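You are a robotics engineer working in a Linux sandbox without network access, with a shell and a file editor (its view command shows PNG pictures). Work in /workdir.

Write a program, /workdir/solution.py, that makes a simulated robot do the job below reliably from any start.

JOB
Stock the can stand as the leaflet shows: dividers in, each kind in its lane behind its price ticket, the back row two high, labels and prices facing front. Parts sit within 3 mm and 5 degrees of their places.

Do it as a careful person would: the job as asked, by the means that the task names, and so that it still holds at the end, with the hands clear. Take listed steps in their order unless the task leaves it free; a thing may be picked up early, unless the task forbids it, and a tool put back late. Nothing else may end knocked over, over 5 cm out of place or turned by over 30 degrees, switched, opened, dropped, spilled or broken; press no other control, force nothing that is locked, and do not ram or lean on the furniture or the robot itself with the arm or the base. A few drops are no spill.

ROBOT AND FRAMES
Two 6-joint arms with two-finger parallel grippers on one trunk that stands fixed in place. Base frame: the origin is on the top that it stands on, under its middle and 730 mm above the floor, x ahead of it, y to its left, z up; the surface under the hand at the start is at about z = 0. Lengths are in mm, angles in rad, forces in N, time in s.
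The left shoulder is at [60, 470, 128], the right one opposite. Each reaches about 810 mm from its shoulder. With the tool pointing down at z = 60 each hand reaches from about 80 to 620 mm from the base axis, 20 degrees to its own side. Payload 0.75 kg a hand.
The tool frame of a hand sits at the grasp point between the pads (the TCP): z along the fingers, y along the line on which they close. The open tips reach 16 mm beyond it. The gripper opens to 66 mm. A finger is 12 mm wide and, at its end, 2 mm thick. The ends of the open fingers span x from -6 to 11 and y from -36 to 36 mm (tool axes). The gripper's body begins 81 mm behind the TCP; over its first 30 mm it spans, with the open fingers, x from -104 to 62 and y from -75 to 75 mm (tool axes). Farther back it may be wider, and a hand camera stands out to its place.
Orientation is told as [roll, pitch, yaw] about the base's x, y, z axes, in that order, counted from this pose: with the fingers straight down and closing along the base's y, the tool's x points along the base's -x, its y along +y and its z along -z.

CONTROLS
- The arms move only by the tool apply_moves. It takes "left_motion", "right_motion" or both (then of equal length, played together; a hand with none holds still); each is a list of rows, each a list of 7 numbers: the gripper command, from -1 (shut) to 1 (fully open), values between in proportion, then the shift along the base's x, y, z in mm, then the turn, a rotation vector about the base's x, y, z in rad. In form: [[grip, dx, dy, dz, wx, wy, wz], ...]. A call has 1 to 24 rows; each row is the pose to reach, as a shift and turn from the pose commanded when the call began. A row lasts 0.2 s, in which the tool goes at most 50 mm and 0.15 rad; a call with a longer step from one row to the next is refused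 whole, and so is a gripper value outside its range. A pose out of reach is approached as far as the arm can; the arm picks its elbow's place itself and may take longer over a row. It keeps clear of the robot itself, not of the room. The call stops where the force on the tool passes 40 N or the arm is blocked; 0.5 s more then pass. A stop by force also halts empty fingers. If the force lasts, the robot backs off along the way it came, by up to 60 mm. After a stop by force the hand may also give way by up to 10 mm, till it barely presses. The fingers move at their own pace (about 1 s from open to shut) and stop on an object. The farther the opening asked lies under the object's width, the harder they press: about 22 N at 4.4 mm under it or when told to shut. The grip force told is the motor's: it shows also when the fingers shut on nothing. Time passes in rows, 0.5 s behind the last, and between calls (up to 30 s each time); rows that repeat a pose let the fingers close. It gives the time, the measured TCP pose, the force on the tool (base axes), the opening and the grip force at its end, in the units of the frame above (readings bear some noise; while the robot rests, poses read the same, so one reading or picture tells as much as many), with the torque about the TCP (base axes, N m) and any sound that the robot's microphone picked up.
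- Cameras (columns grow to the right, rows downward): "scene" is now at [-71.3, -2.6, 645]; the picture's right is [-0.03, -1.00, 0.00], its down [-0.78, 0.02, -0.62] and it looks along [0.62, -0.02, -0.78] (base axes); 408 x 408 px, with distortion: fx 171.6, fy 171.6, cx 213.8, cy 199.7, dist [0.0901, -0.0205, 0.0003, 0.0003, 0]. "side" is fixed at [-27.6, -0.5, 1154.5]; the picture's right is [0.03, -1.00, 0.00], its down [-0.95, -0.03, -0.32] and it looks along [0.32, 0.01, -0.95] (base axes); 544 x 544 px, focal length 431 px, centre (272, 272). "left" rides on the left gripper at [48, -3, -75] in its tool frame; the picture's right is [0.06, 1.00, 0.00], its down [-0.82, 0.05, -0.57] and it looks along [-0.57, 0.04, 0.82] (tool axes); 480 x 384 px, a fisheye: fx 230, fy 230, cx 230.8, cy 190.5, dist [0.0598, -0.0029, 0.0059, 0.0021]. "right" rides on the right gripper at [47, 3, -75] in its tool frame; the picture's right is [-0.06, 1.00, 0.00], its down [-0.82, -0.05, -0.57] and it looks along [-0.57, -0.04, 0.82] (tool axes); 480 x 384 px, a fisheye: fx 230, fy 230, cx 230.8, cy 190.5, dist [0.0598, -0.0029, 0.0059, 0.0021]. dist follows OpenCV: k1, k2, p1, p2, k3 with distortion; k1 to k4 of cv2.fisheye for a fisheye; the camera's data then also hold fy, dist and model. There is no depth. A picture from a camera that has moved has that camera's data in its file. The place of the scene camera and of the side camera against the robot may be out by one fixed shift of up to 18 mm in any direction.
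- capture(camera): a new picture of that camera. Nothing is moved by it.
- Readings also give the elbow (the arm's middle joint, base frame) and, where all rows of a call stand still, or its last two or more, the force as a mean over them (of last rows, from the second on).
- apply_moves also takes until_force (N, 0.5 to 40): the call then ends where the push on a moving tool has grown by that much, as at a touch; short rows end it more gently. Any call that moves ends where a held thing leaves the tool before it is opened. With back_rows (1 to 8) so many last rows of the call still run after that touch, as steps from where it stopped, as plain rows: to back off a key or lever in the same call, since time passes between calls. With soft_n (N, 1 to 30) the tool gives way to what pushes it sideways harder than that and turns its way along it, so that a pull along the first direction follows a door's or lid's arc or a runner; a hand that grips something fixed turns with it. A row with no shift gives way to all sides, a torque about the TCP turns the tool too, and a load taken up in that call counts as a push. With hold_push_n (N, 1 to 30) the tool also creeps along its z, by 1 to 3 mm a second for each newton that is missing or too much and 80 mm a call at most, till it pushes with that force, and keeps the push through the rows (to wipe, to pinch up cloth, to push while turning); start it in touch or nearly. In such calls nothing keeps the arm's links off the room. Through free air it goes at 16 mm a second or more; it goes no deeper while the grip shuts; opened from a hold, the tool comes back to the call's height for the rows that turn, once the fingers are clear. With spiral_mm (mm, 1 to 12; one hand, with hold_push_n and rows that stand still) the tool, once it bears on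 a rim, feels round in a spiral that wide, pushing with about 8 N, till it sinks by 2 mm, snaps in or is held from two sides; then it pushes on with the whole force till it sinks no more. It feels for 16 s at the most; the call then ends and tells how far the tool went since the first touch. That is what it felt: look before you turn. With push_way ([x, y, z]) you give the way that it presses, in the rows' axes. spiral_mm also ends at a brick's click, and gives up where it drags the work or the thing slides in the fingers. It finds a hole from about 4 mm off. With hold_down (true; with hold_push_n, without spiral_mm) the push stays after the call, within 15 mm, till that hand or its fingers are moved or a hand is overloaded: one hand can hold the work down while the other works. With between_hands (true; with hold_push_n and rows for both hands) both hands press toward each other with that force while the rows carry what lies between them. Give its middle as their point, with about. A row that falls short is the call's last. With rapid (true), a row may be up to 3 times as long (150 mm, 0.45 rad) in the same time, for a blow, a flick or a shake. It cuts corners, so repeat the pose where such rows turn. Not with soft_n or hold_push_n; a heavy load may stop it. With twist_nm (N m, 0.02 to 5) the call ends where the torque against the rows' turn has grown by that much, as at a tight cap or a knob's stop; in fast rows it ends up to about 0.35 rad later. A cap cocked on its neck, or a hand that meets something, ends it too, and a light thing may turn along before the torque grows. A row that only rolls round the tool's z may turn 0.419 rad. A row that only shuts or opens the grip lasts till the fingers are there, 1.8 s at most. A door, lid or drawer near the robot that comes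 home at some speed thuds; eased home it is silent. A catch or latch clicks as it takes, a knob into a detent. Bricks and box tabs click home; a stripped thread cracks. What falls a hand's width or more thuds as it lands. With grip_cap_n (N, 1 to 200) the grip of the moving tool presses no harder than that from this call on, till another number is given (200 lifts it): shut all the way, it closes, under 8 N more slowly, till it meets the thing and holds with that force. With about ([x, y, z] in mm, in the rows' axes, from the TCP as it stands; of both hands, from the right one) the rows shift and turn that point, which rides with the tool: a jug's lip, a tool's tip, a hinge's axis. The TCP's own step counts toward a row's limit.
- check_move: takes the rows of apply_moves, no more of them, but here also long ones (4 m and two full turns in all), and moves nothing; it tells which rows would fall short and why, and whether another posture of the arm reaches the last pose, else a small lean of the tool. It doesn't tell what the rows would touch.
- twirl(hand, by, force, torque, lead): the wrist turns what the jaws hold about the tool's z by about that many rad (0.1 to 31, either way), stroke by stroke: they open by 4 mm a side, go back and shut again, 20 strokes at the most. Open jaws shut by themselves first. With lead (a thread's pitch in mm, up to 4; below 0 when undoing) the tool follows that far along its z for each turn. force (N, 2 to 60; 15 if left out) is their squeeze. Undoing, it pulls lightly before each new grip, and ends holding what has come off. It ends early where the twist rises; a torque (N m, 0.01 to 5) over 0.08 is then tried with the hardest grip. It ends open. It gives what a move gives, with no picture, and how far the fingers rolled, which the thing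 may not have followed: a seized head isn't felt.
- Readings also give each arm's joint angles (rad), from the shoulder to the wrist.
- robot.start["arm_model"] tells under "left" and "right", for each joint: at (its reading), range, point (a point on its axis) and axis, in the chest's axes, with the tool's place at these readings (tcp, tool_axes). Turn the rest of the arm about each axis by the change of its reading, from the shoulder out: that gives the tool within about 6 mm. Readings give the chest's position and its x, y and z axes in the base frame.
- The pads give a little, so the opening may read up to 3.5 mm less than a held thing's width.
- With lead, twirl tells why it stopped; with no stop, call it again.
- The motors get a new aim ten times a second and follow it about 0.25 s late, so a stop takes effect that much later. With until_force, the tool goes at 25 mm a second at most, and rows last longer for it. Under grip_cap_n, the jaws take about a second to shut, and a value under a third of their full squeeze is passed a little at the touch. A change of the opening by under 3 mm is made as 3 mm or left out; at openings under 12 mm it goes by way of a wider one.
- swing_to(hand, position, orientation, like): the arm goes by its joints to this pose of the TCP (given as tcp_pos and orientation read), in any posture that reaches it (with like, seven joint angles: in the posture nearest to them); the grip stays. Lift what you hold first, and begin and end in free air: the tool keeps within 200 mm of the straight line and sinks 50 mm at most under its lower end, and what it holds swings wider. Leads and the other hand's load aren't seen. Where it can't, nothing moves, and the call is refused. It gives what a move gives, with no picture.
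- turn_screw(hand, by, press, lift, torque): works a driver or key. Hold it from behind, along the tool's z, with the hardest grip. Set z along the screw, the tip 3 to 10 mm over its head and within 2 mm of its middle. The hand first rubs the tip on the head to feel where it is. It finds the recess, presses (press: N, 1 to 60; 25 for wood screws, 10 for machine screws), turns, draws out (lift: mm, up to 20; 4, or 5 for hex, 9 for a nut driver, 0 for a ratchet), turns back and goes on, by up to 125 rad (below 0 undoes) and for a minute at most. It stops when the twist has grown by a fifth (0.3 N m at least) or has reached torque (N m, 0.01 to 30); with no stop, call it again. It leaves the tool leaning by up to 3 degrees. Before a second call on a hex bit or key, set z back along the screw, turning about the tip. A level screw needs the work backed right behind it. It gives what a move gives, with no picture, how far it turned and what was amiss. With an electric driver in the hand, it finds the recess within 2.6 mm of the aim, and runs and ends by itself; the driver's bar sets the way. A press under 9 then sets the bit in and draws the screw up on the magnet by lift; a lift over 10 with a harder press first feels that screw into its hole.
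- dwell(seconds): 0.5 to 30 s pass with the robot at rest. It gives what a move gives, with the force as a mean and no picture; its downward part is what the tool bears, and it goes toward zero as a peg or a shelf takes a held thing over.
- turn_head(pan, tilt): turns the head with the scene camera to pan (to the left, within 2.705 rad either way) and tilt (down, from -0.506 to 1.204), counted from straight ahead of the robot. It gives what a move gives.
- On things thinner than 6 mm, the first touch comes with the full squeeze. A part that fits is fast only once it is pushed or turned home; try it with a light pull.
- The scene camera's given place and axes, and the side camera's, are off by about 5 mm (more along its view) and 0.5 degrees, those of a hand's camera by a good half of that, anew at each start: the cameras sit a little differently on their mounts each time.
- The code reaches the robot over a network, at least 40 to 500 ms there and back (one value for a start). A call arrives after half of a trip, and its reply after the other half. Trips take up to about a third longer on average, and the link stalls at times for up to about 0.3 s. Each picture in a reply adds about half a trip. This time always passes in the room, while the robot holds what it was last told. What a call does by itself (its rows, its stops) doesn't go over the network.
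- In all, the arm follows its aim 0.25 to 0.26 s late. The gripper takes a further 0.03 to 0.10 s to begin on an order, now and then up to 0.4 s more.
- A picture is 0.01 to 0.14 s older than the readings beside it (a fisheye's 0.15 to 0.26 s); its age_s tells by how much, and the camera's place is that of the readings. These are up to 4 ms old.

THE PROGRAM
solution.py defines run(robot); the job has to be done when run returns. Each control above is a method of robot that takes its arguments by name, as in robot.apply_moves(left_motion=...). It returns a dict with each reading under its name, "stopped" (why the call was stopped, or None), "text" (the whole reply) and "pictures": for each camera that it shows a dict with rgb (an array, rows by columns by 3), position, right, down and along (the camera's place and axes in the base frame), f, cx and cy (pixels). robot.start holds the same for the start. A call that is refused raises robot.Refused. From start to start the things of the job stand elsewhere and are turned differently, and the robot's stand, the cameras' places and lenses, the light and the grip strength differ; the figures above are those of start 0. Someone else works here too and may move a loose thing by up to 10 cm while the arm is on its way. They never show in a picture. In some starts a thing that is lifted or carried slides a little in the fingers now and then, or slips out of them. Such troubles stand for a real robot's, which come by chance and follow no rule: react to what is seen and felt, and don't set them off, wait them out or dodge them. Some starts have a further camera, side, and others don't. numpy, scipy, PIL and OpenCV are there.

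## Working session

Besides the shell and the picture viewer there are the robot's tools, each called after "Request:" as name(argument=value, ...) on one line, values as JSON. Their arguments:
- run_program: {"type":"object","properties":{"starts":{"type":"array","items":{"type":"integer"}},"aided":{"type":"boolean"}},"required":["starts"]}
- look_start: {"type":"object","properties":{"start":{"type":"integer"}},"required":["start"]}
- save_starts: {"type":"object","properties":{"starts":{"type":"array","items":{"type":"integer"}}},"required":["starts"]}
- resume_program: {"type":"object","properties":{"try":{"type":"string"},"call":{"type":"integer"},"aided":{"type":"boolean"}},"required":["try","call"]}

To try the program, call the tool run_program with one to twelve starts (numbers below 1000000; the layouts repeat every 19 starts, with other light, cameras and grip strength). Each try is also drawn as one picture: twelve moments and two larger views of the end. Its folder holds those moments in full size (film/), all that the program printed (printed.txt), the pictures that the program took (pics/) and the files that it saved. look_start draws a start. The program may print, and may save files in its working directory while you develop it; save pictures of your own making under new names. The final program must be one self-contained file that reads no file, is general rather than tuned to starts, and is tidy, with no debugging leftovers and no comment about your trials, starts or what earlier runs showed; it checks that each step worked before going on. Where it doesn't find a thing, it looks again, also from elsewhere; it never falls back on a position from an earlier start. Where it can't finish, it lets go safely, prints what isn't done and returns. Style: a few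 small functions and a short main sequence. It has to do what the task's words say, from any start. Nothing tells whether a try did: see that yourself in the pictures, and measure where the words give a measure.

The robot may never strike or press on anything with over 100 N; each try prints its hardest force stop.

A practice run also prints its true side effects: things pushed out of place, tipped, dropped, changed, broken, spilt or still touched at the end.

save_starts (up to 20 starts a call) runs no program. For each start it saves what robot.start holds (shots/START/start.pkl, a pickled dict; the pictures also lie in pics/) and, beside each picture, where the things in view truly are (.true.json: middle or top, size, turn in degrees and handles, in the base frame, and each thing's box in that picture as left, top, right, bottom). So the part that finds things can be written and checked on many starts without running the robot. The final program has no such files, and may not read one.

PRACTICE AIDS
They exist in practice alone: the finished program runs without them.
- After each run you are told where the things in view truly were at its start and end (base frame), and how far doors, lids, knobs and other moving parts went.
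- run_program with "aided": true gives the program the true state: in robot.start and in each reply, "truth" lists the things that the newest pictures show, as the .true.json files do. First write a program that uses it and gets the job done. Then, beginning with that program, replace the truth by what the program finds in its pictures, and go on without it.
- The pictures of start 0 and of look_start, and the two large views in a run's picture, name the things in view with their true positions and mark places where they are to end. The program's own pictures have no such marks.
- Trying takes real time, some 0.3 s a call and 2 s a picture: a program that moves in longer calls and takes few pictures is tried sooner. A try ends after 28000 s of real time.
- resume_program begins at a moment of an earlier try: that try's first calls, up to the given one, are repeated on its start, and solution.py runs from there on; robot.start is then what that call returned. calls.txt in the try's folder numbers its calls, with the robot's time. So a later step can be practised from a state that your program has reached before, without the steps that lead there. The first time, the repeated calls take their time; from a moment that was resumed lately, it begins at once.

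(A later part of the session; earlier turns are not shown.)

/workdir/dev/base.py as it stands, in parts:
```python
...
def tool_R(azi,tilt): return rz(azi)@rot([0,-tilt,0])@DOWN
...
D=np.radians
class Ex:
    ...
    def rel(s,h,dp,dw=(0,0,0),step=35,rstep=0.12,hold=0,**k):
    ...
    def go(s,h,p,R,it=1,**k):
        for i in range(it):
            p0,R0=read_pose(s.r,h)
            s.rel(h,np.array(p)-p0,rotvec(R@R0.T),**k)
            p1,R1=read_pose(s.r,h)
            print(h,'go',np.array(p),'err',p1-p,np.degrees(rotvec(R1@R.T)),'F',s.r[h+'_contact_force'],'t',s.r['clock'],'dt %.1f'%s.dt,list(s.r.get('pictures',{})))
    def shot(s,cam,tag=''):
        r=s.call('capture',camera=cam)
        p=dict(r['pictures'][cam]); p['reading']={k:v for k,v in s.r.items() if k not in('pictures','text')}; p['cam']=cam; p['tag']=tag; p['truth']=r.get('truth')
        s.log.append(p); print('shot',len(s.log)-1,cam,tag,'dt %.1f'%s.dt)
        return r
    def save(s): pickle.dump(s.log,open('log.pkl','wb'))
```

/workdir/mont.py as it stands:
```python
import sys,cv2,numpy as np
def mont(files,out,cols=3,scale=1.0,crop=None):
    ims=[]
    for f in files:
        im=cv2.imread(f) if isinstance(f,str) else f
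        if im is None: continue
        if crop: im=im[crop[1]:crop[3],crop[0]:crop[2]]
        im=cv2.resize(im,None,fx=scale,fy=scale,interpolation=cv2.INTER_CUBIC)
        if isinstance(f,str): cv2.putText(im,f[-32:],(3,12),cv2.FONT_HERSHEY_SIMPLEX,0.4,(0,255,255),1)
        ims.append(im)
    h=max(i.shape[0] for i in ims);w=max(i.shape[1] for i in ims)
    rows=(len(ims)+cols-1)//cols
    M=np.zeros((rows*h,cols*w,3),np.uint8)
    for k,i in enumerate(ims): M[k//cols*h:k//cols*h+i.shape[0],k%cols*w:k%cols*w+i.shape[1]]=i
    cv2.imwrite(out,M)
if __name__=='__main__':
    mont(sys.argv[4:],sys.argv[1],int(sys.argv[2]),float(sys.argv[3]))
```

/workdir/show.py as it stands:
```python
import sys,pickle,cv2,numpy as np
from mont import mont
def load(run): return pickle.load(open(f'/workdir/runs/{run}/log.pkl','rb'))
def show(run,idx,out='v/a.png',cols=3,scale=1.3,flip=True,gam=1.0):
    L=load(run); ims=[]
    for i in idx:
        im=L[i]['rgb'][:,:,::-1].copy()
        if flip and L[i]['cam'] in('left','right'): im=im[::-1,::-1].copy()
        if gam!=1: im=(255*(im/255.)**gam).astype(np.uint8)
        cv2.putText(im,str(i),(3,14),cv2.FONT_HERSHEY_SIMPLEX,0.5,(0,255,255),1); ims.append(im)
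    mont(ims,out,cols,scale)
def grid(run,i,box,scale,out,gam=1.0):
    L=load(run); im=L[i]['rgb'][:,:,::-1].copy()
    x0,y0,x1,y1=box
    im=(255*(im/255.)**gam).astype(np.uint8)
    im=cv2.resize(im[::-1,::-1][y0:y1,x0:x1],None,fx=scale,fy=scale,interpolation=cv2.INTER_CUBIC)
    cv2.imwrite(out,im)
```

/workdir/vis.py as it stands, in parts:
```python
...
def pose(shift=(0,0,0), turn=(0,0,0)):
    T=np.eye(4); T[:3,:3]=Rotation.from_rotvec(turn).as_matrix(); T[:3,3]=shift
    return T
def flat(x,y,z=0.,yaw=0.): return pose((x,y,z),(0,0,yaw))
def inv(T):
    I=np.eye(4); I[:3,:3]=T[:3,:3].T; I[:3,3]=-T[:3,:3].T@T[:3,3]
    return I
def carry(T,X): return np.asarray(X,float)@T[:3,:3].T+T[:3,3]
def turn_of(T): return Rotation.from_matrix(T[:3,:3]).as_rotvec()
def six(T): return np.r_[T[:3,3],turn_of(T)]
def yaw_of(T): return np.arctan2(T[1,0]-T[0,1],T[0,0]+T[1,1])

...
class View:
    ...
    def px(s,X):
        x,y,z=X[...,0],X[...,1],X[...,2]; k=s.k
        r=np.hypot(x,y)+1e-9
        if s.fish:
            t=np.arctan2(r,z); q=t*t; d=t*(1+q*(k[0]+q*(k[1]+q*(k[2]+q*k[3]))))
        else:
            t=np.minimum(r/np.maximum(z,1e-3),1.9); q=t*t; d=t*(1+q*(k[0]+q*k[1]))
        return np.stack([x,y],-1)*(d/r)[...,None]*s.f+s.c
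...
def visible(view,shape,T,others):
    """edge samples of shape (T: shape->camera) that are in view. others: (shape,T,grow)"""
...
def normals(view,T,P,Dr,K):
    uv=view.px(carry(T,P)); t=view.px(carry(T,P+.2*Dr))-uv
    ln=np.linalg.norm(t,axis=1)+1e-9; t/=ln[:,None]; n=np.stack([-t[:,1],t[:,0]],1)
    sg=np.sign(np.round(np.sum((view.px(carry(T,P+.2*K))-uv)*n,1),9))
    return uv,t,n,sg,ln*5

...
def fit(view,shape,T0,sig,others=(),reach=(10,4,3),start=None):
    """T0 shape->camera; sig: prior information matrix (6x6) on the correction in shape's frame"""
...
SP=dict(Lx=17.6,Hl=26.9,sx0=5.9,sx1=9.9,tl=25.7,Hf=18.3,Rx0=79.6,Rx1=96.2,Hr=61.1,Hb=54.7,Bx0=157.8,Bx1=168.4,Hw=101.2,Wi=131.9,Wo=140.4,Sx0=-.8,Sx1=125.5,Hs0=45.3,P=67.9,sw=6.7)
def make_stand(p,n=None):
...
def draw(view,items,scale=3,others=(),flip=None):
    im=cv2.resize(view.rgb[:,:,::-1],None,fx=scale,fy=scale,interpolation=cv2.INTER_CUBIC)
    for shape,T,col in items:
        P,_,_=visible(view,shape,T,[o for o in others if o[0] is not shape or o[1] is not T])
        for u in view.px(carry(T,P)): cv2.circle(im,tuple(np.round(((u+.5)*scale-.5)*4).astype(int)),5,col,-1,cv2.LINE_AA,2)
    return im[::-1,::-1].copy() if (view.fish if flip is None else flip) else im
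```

View /workdir/v/a.png

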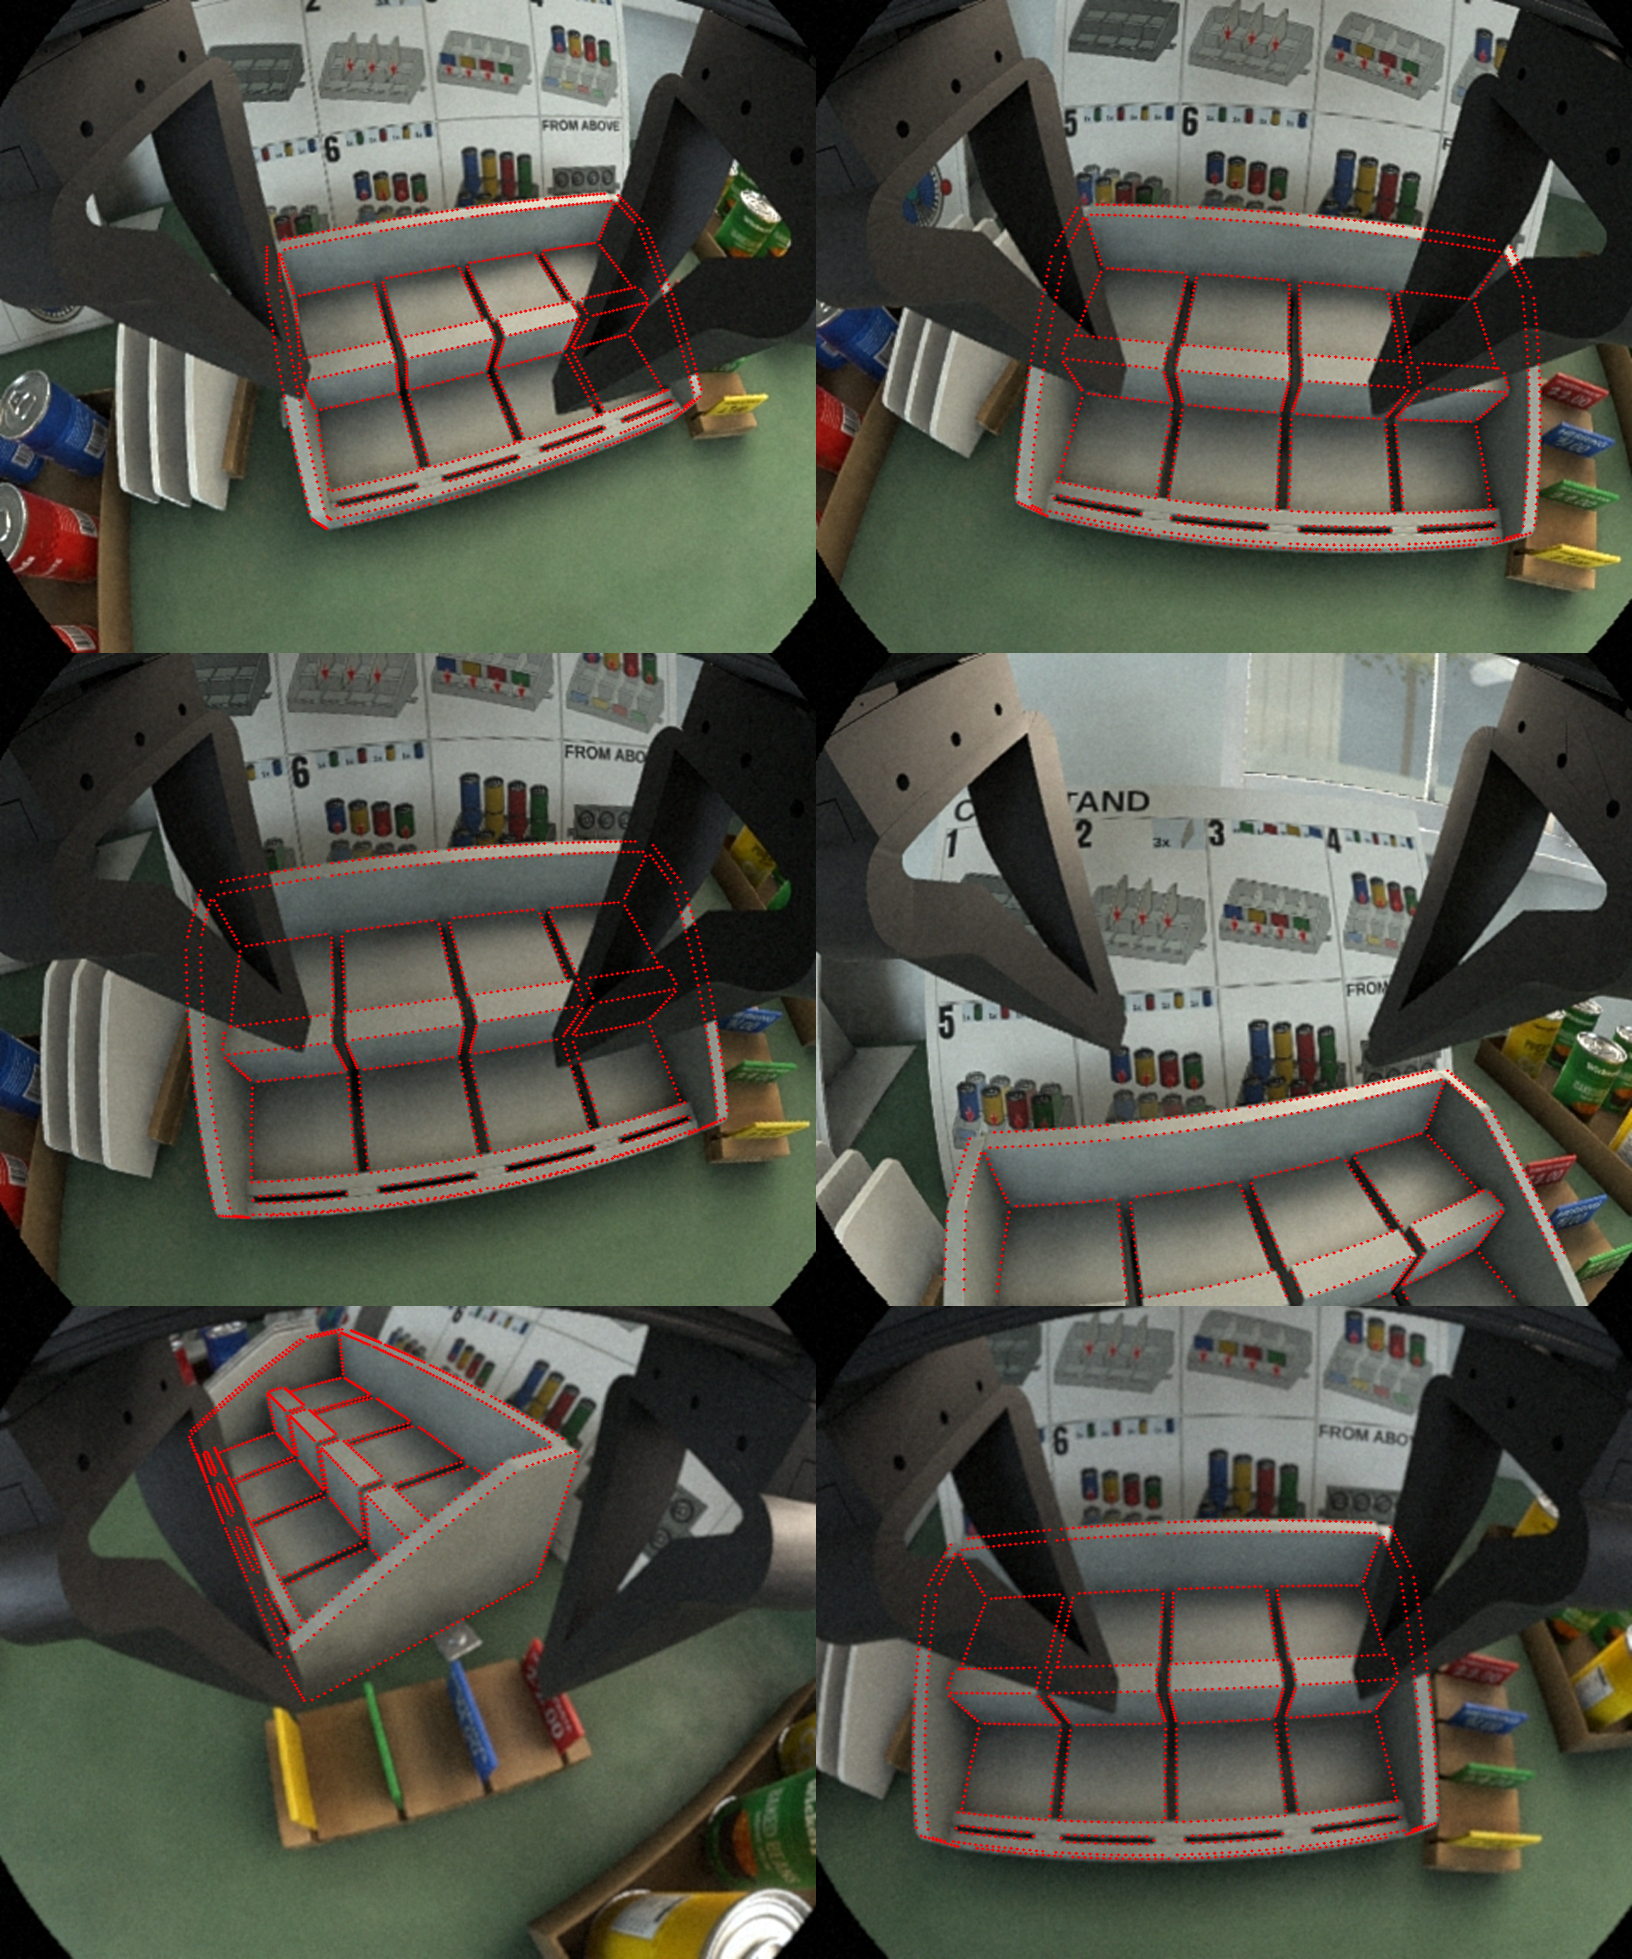

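```bash
cd /workdir; cat >> vis.py <<'E'

def ridge_maps(view,blur):
    """edge strength across each of 8 directions, less the local level"""
    gx=cv2.Sobel(view.img,cv2.CV_32F,1,0,scale=1/8); gy=cv2.Sobel(view.img,cv2.CV_32F,0,1,scale=1/8)
    maps=[]
    for a in np.arange(8)*np.pi/8:
        g=np.sum((gx*np.cos(a)+gy*np.sin(a))**2,2); o=np.sum((gy*np.cos(a)-gx*np.sin(a))**2,2)
        m=(np.maximum(g-2*o,0)/(g+.03**2)).astype(np.float32)
        maps.append(cv2.GaussianBlur(m,(0,0),blur)-cv2.GaussianBlur(m,(0,0),3*blur+1))
    return np.array(maps)

def search(view,shape,T,xs,ys,yaws,others=(),blur=1.,count=250,top=4):
    """planar moves of shape (pose T in the world) ranked by edge support"""
    maps=ridge_maps(view,blur); W=inv(view.T); found=[]
    shift=np.stack(np.meshgrid(xs,ys,[0.]),-1).reshape(-1,3)
    for yaw in yaws:
        Ty=T@flat(0,0,0,yaw)
        P,Dr,K=visible(view,shape,W@Ty,others); pick=np.linspace(0,len(P)-1,min(count,len(P))).astype(int)
        _,_,n,_,_=normals(view,W@Ty,P[pick],Dr[pick],K[pick])
        b=np.round(np.arctan2(n[:,1],n[:,0])*8/np.pi).astype(int)%8
        uv=np.round(view.px(carry(W@Ty,P[pick])[None]+(shift@W[:3,:3].T)[:,None])).astype(int)
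        sc=maps[b,np.clip(uv[...,1],0,view.h-1),np.clip(uv[...,0],0,view.w-1)].mean(1)
        found+=[(sc[i],pose(shift[i])@Ty) for i in np.argsort(-sc)[:top]]
    return sorted(found,key=lambda f:-f[0])[:top]
E
cat > t2.py <<'E'
from vis import *
import pickle,time
from mont import mont
S=make_stand(SP); ims=[]; out={}
for i in [0,1,3,4,5,6,7,8,9,10,11,12,13,14,15,16,17,18]:
    s=pickle.load(open(f'shots/{i}/start.pkl','rb')); o=f'{i:2d}'
    for c in('scene','side'):
        v=View(s['pictures'][c]); t=time.time()
        f=search(v,S,flat(330,0),np.arange(-130,150,5.),np.arange(-180,180,5.),np.radians(np.arange(-20,21,4)))
        T,q,H,_=fit(v,S,inv(v.T)@f[0][1],[8,8,3,.01,.01,.05],reach=(4,3))
        Tw=v.T@T; o+=f' {c} {f[0][0]:.3f} {f[-1][0]:.3f} q{q:.2f} {Tw[:3,3]} {np.degrees(yaw_of(Tw)):.1f} {time.time()-t:.1f}s'
        if c=='scene': ims.append(draw(v,[(S,T,(0,0,255))],1)[100:280,60:360])
        out[i,c]=Tw
    print(o)
pickle.dump(out,open('stands.pkl','wb'))
mont(ims,'v/a.png',5,1.3)
E
python3 t2.py
```

```text
 0 scene 0.145 0.135 q0.51 [286.8  -20.84  -0.59] 0.1 0.7s side 0.207 0.157 q0.68 [296.22 -21.15   8.48] 0.2 0.7s
 1 scene 0.186 0.165 q0.64 [292.27  -6.29   0.4 ] 0.5 0.6s side 0.199 0.138 q0.78 [296.27 -15.27   2.92] 0.1 0.7s
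 3 scene 0.195 0.167 q0.60 [232.35 -29.35  -3.02] -0.2 0.6s side 0.183 0.112 q0.70 [237.08 -25.48   9.17] 0.2 0.7s
 4 scene 0.207 0.179 q0.62 [309.87 -88.35   3.19] 0.0 0.7s side 0.211 0.154 q0.71 [304.1  -86.54   4.  ] -0.3 0.7s
 5 scene 0.194 0.174 q0.64 [277.1  -79.72  -0.99] -0.0 0.6s side 0.175 0.155 q0.73 [281.99 -87.27   1.04] -0.0 0.7s
 6 scene 0.166 0.161 q0.55 [309.33 -91.01   3.57] 0.1 0.6s side 0.221 0.132 q0.71 [310.12 -78.69   7.76] -0.0 0.7s
 7 scene 0.151 0.145 q0.57 [300.16 -86.89  -1.25] 0.3 0.7s side 0.191 0.140 q0.71 [306.5  -73.15   5.87] 0.1 0.7s
 8 scene 0.180 0.167 q0.56 [299.05 -13.35  -0.88] 0.3 0.6s side 0.208 0.139 q0.68 [314.73 -30.45   7.8 ] -0.1 0.7s
 9 scene 0.138 0.136 q0.34 [282.81 -25.92   1.33] -5.6 0.6s side 0.162 0.131 q0.78 [279.95 -41.31   5.86] 0.2 0.7s
10 scene 0.152 0.135 q0.56 [ 305.38 -136.17   -1.45] 0.2 0.7s side 0.206 0.135 q0.71 [ 312.94 -135.71    6.77] 0.1 0.7s
11 scene 0.187 0.171 q0.57 [278.87 -22.11   0.91] 0.3 0.6s side 0.173 0.136 q0.70 [285.73 -22.42   7.11] -0.2 0.7s
12 scene 0.184 0.172 q0.48 [284.21 -24.2    0.72] 0.1 0.6s side 0.220 0.135 q0.74 [290.54 -21.09   8.63] -0.1 0.7s
13 scene 0.200 0.160 q0.65 [250.39 -29.53  -3.26] 0.1 0.7s side 0.212 0.125 q0.71 [256.52 -35.05   3.58] 0.0 0.7s
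14 scene 0.167 0.155 q0.57 [307.6  -39.99   3.89] -0.1 0.7s side 0.231 0.147 q0.70 [300.17 -44.04   1.8 ] -0.2 0.7s
15 scene 0.220 0.192 q0.61 [289.64 -42.35   0.29] 0.1 0.6s side 0.235 0.162 q0.69 [293.06 -45.51   5.33] -0.2 0.7s
16 scene 0.164 0.148 q0.52 [296.34 -94.87   4.12] 0.2 0.6s side 0.211 0.128 q0.72 [288.71 -88.22   1.71] 0.4 0.7s
17 scene 0.188 0.166 q0.60 [303.67 -20.44   1.17] -0.5 0.6s side 0.191 0.112 q0.73 [299.44 -27.45   7.52] 0.0 0.7s
18 scene 0.177 0.166 q0.52 [281.47 -26.06   0.63] -0.4 0.6s side 0.224 0.157 q0.64 [284.86 -34.92   4.22] -0.2 0.7s
```

View /workdir/v/a.png

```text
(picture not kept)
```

```bash
cd /workdir
cat > kin.py <<'E'
from vis import *
DOWN=np.diag([-1.,1.,-1.,1.])
def tool_pose(p,azi,tilt): return pose(p,(0,0,azi))@pose(turn=(0,-tilt,0))@DOWN
def read_tool(r,h):
    T=np.eye(4); T[:3,:3]=Rotation.from_euler('xyz',r[h+'_orientation']).as_matrix(); T[:3,3]=r[h+'_tcp_pos']
    return T@DOWN
JI=[0,1,3,4,5,6]
class Chain:
    def __init__(s,start,h):
        m=start['arm_model'][h]; C=np.eye(4); C[:3,:3]=np.array(start['chest axes']).T; C[:3,3]=start['chest position']
        s.at=np.array(m['at'])[JI]; s.range=np.array(m['range'])[JI]
        s.pt=carry(C,np.array(m['point'])[JI]); s.ax=np.array(m['axis'])[JI]@C[:3,:3].T; s.ax/=np.linalg.norm(s.ax,axis=1)[:,None]
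        T=np.eye(4); u,_,v=np.linalg.svd(np.array(m['tool_axes']).T); T[:3,:3]=u@v; T[:3,3]=m['tcp']; s.T0=C@T
    def fk(s,q):
        M=np.eye(4); pts=[];axs=[]
        for p,a,d in zip(s.pt,s.ax,q-s.at):
            pts.append(carry(M,p)); axs.append(M[:3,:3]@a)
            M=M@pose(p,a*d)@pose(-p)
        T=M@s.T0; pts=np.array(pts); axs=np.array(axs)
        return T,np.vstack([np.cross(axs,T[:3,3]-pts).T,axs.T]),pts,axs
    def ik(s,T,q):
        W=np.array([1,1,1,200,200,200.])
        for i in range(40):
            F,J,_,_=s.fk(q); e=np.r_[T[:3,3]-F[:3,3],turn_of(T@inv(F))]*W
            if np.abs(e).max()<.02: break
            J=J*W[:,None]; d=np.linalg.solve(J.T@J+25*np.eye(6),J.T@e); d*=min(1,.4/np.abs(d).max())
            q=np.clip(q+d,s.range[:,0],s.range[:,1]); q[2]=max(q[2],.2)
        return q,np.abs(e).max()
E
python3 -c "
from kin import *
import pickle
from show import load
s=pickle.load(open('shots/0/start.pkl','rb')); L=load('003_start0')
for p in L[:21:2]:
    h=p['cam']; c=Chain(s,h); q=np.array(p['reading'][h+'_joint angles'])[JI]; T=read_tool(p['reading'],h); F=c.fk(q)[0]
    print(h,q,F[:3,3]-T[:3,3],np.degrees(turn_of(F@inv(T))), six(inv(T)@View(p).told))
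"
cat > dev/e2.py <<'E'
def run(robot):
    e=Ex(robot); rng=np.random.default_rng(1)
    tr=robot.start['truth']
    e.go('right',[250,-450,300],tool_R(0,0))
    e.go('left',[250,300,260],tool_R(0,0))
    e.go('left',[190,100,120],tool_R(D(-120),D(0)),it=2)
    for g in(1,.6,0,-.82,-1,1):
        e.grip['left']=g; e.rel('left',[0,0,0],hold=5); e.shot('left','grip')
    e.go('left',[250,100,200],tool_R(D(-40),D(0)))
    for p,a,t in [((300,100,170),-40,0),((330,30,170),0,10),((380,60,190),-45,20),((400,0,240),-45,35),((300,-30,160),-80,25),((300,60,150),-90,10),((250,0,150),10,20),((330,140,200),-70,0),((250,140,140),-30,25),((360,200,200),-90,5),((280,0,200),-20,5),((380,50,160),0,25),((370,-60,170),-50,35),((240,50,240),-10,0),((300,280,170),-80,20),((230,230,150),0,10),((240,90,130),40,15)]:
        e.go('left',p,tool_R(D(a),D(t))); e.rel('left',[0,0,0]); e.shot('left','kin')
    e.go('left',[300,200,250],tool_R(0,0))
    e.go('left',[250,450,300],tool_R(0,0))
    e.go('right',[250,-300,260],tool_R(0,0))
    e.go('right',[190,-130,120],tool_R(D(120),D(0)),it=2)
    for g in(1,.6,0,-.82,-1,1):
        e.grip['right']=g; e.rel('right',[0,0,0],hold=5); e.shot('right','grip')
    e.go('right',[250,-150,200],tool_R(D(40),D(0)))
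    for p,a,t in [((300,-150,170),40,0),((330,-80,170),0,10),((380,-110,190),45,20),((400,-50,240),45,35),((300,-20,160),80,25),((300,-110,150),90,10),((250,-50,150),-10,20),((330,-190,200),70,0),((250,-190,140),30,25),((360,-250,200),90,5),((280,-50,200),20,5),((380,-100,160),0,25),((370,10,170),50,35),((240,-100,240),10,0),((300,-330,170),80,20),((260,50,140),60,25),((330,90,160),85,35)]:
        e.go('right',p,tool_R(D(a),D(t))); e.rel('right',[0,0,0]); e.shot('right','kin')
    e.go('right',[300,-200,250],tool_R(0,0))
    e.go('right',[250,-450,300],tool_R(0,0))
    e.shot('scene'); e.shot('side')
    e.log[0]['start']={k:v for k,v in robot.start.items()}
    e.save()
E
cat dev/base.py dev/e2.py > solution.py
```

```text
left [ 0.   -0.34  1.62 -0.    1.87 -0.  ] [-0.02 -0.05  0.53] [-0.01 -0.02  0.09] [ 48.5   -2.29 -75.04  -0.49  -0.46   1.46]
left [ 0.67 -0.46  2.29 -0.12  1.18  0.71] [-0.01 -0.01  0.52] [-0.03 -0.04 -0.01] [ 48.6   -2.52 -75.71  -0.49  -0.47   1.46]
left [ 0.95  0.03  1.63 -0.04  1.3   0.26] [ 0.14  0.48 -0.42] [0.09 0.02 0.07] [ 48.76  -2.92 -75.42  -0.49  -0.46   1.46]
left [ 1.05  0.76  0.58 -0.    1.79  1.05] [0.36 0.13 1.03] [-0.18 -0.03  0.09] [ 48.28  -2.3  -75.35  -0.49  -0.46   1.46]
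left [ 1.06  0.52  1.01 -0.36  1.22  0.76] [-0.02 -0.24  0.39] [-0.06 -0.05  0.04] [ 48.24  -2.83 -75.98  -0.49  -0.46   1.46]
left [ 1.17  0.44  1.28 -0.02  1.25  0.12] [-0.11  0.22 -0.16] [ 0.1   0.04 -0.02] [ 47.96  -3.59 -75.38  -0.5   -0.46   1.46]
right [ 0.15 -0.12  1.71  0.    1.55  0.16] [0.12 0.14 0.25] [-0.05  0.02  0.06] [ 47.46   3.51 -74.78  -0.47  -0.5    1.57]
right [ 0.84 -0.07  1.92 -0.01  1.29  0.84] [-0.34  0.35  0.36] [-0.    0.05  0.12] [ 47.93   3.45 -75.04  -0.47  -0.5    1.57]
right [ 0.73  0.07  1.86  0.    1.22 -0.33] [-0.2  -0.1   0.14] [-0.01  0.06  0.03] [ 47.13   3.38 -75.46  -0.47  -0.5    1.57]
right [ 0.93  0.73  0.68  0.01  1.76 -0.12] [-0.03  0.28  0.09] [0.03 0.03 0.03] [ 47.45   2.99 -75.1   -0.47  -0.5    1.57]
right [ 1.13  0.76  0.75  0.04  1.1  -0.09] [-0.04 -0.03  0.02] [ 0.02 -0.05  0.09] [ 47.44   2.91 -75.22  -0.47  -0.5    1.57]
```

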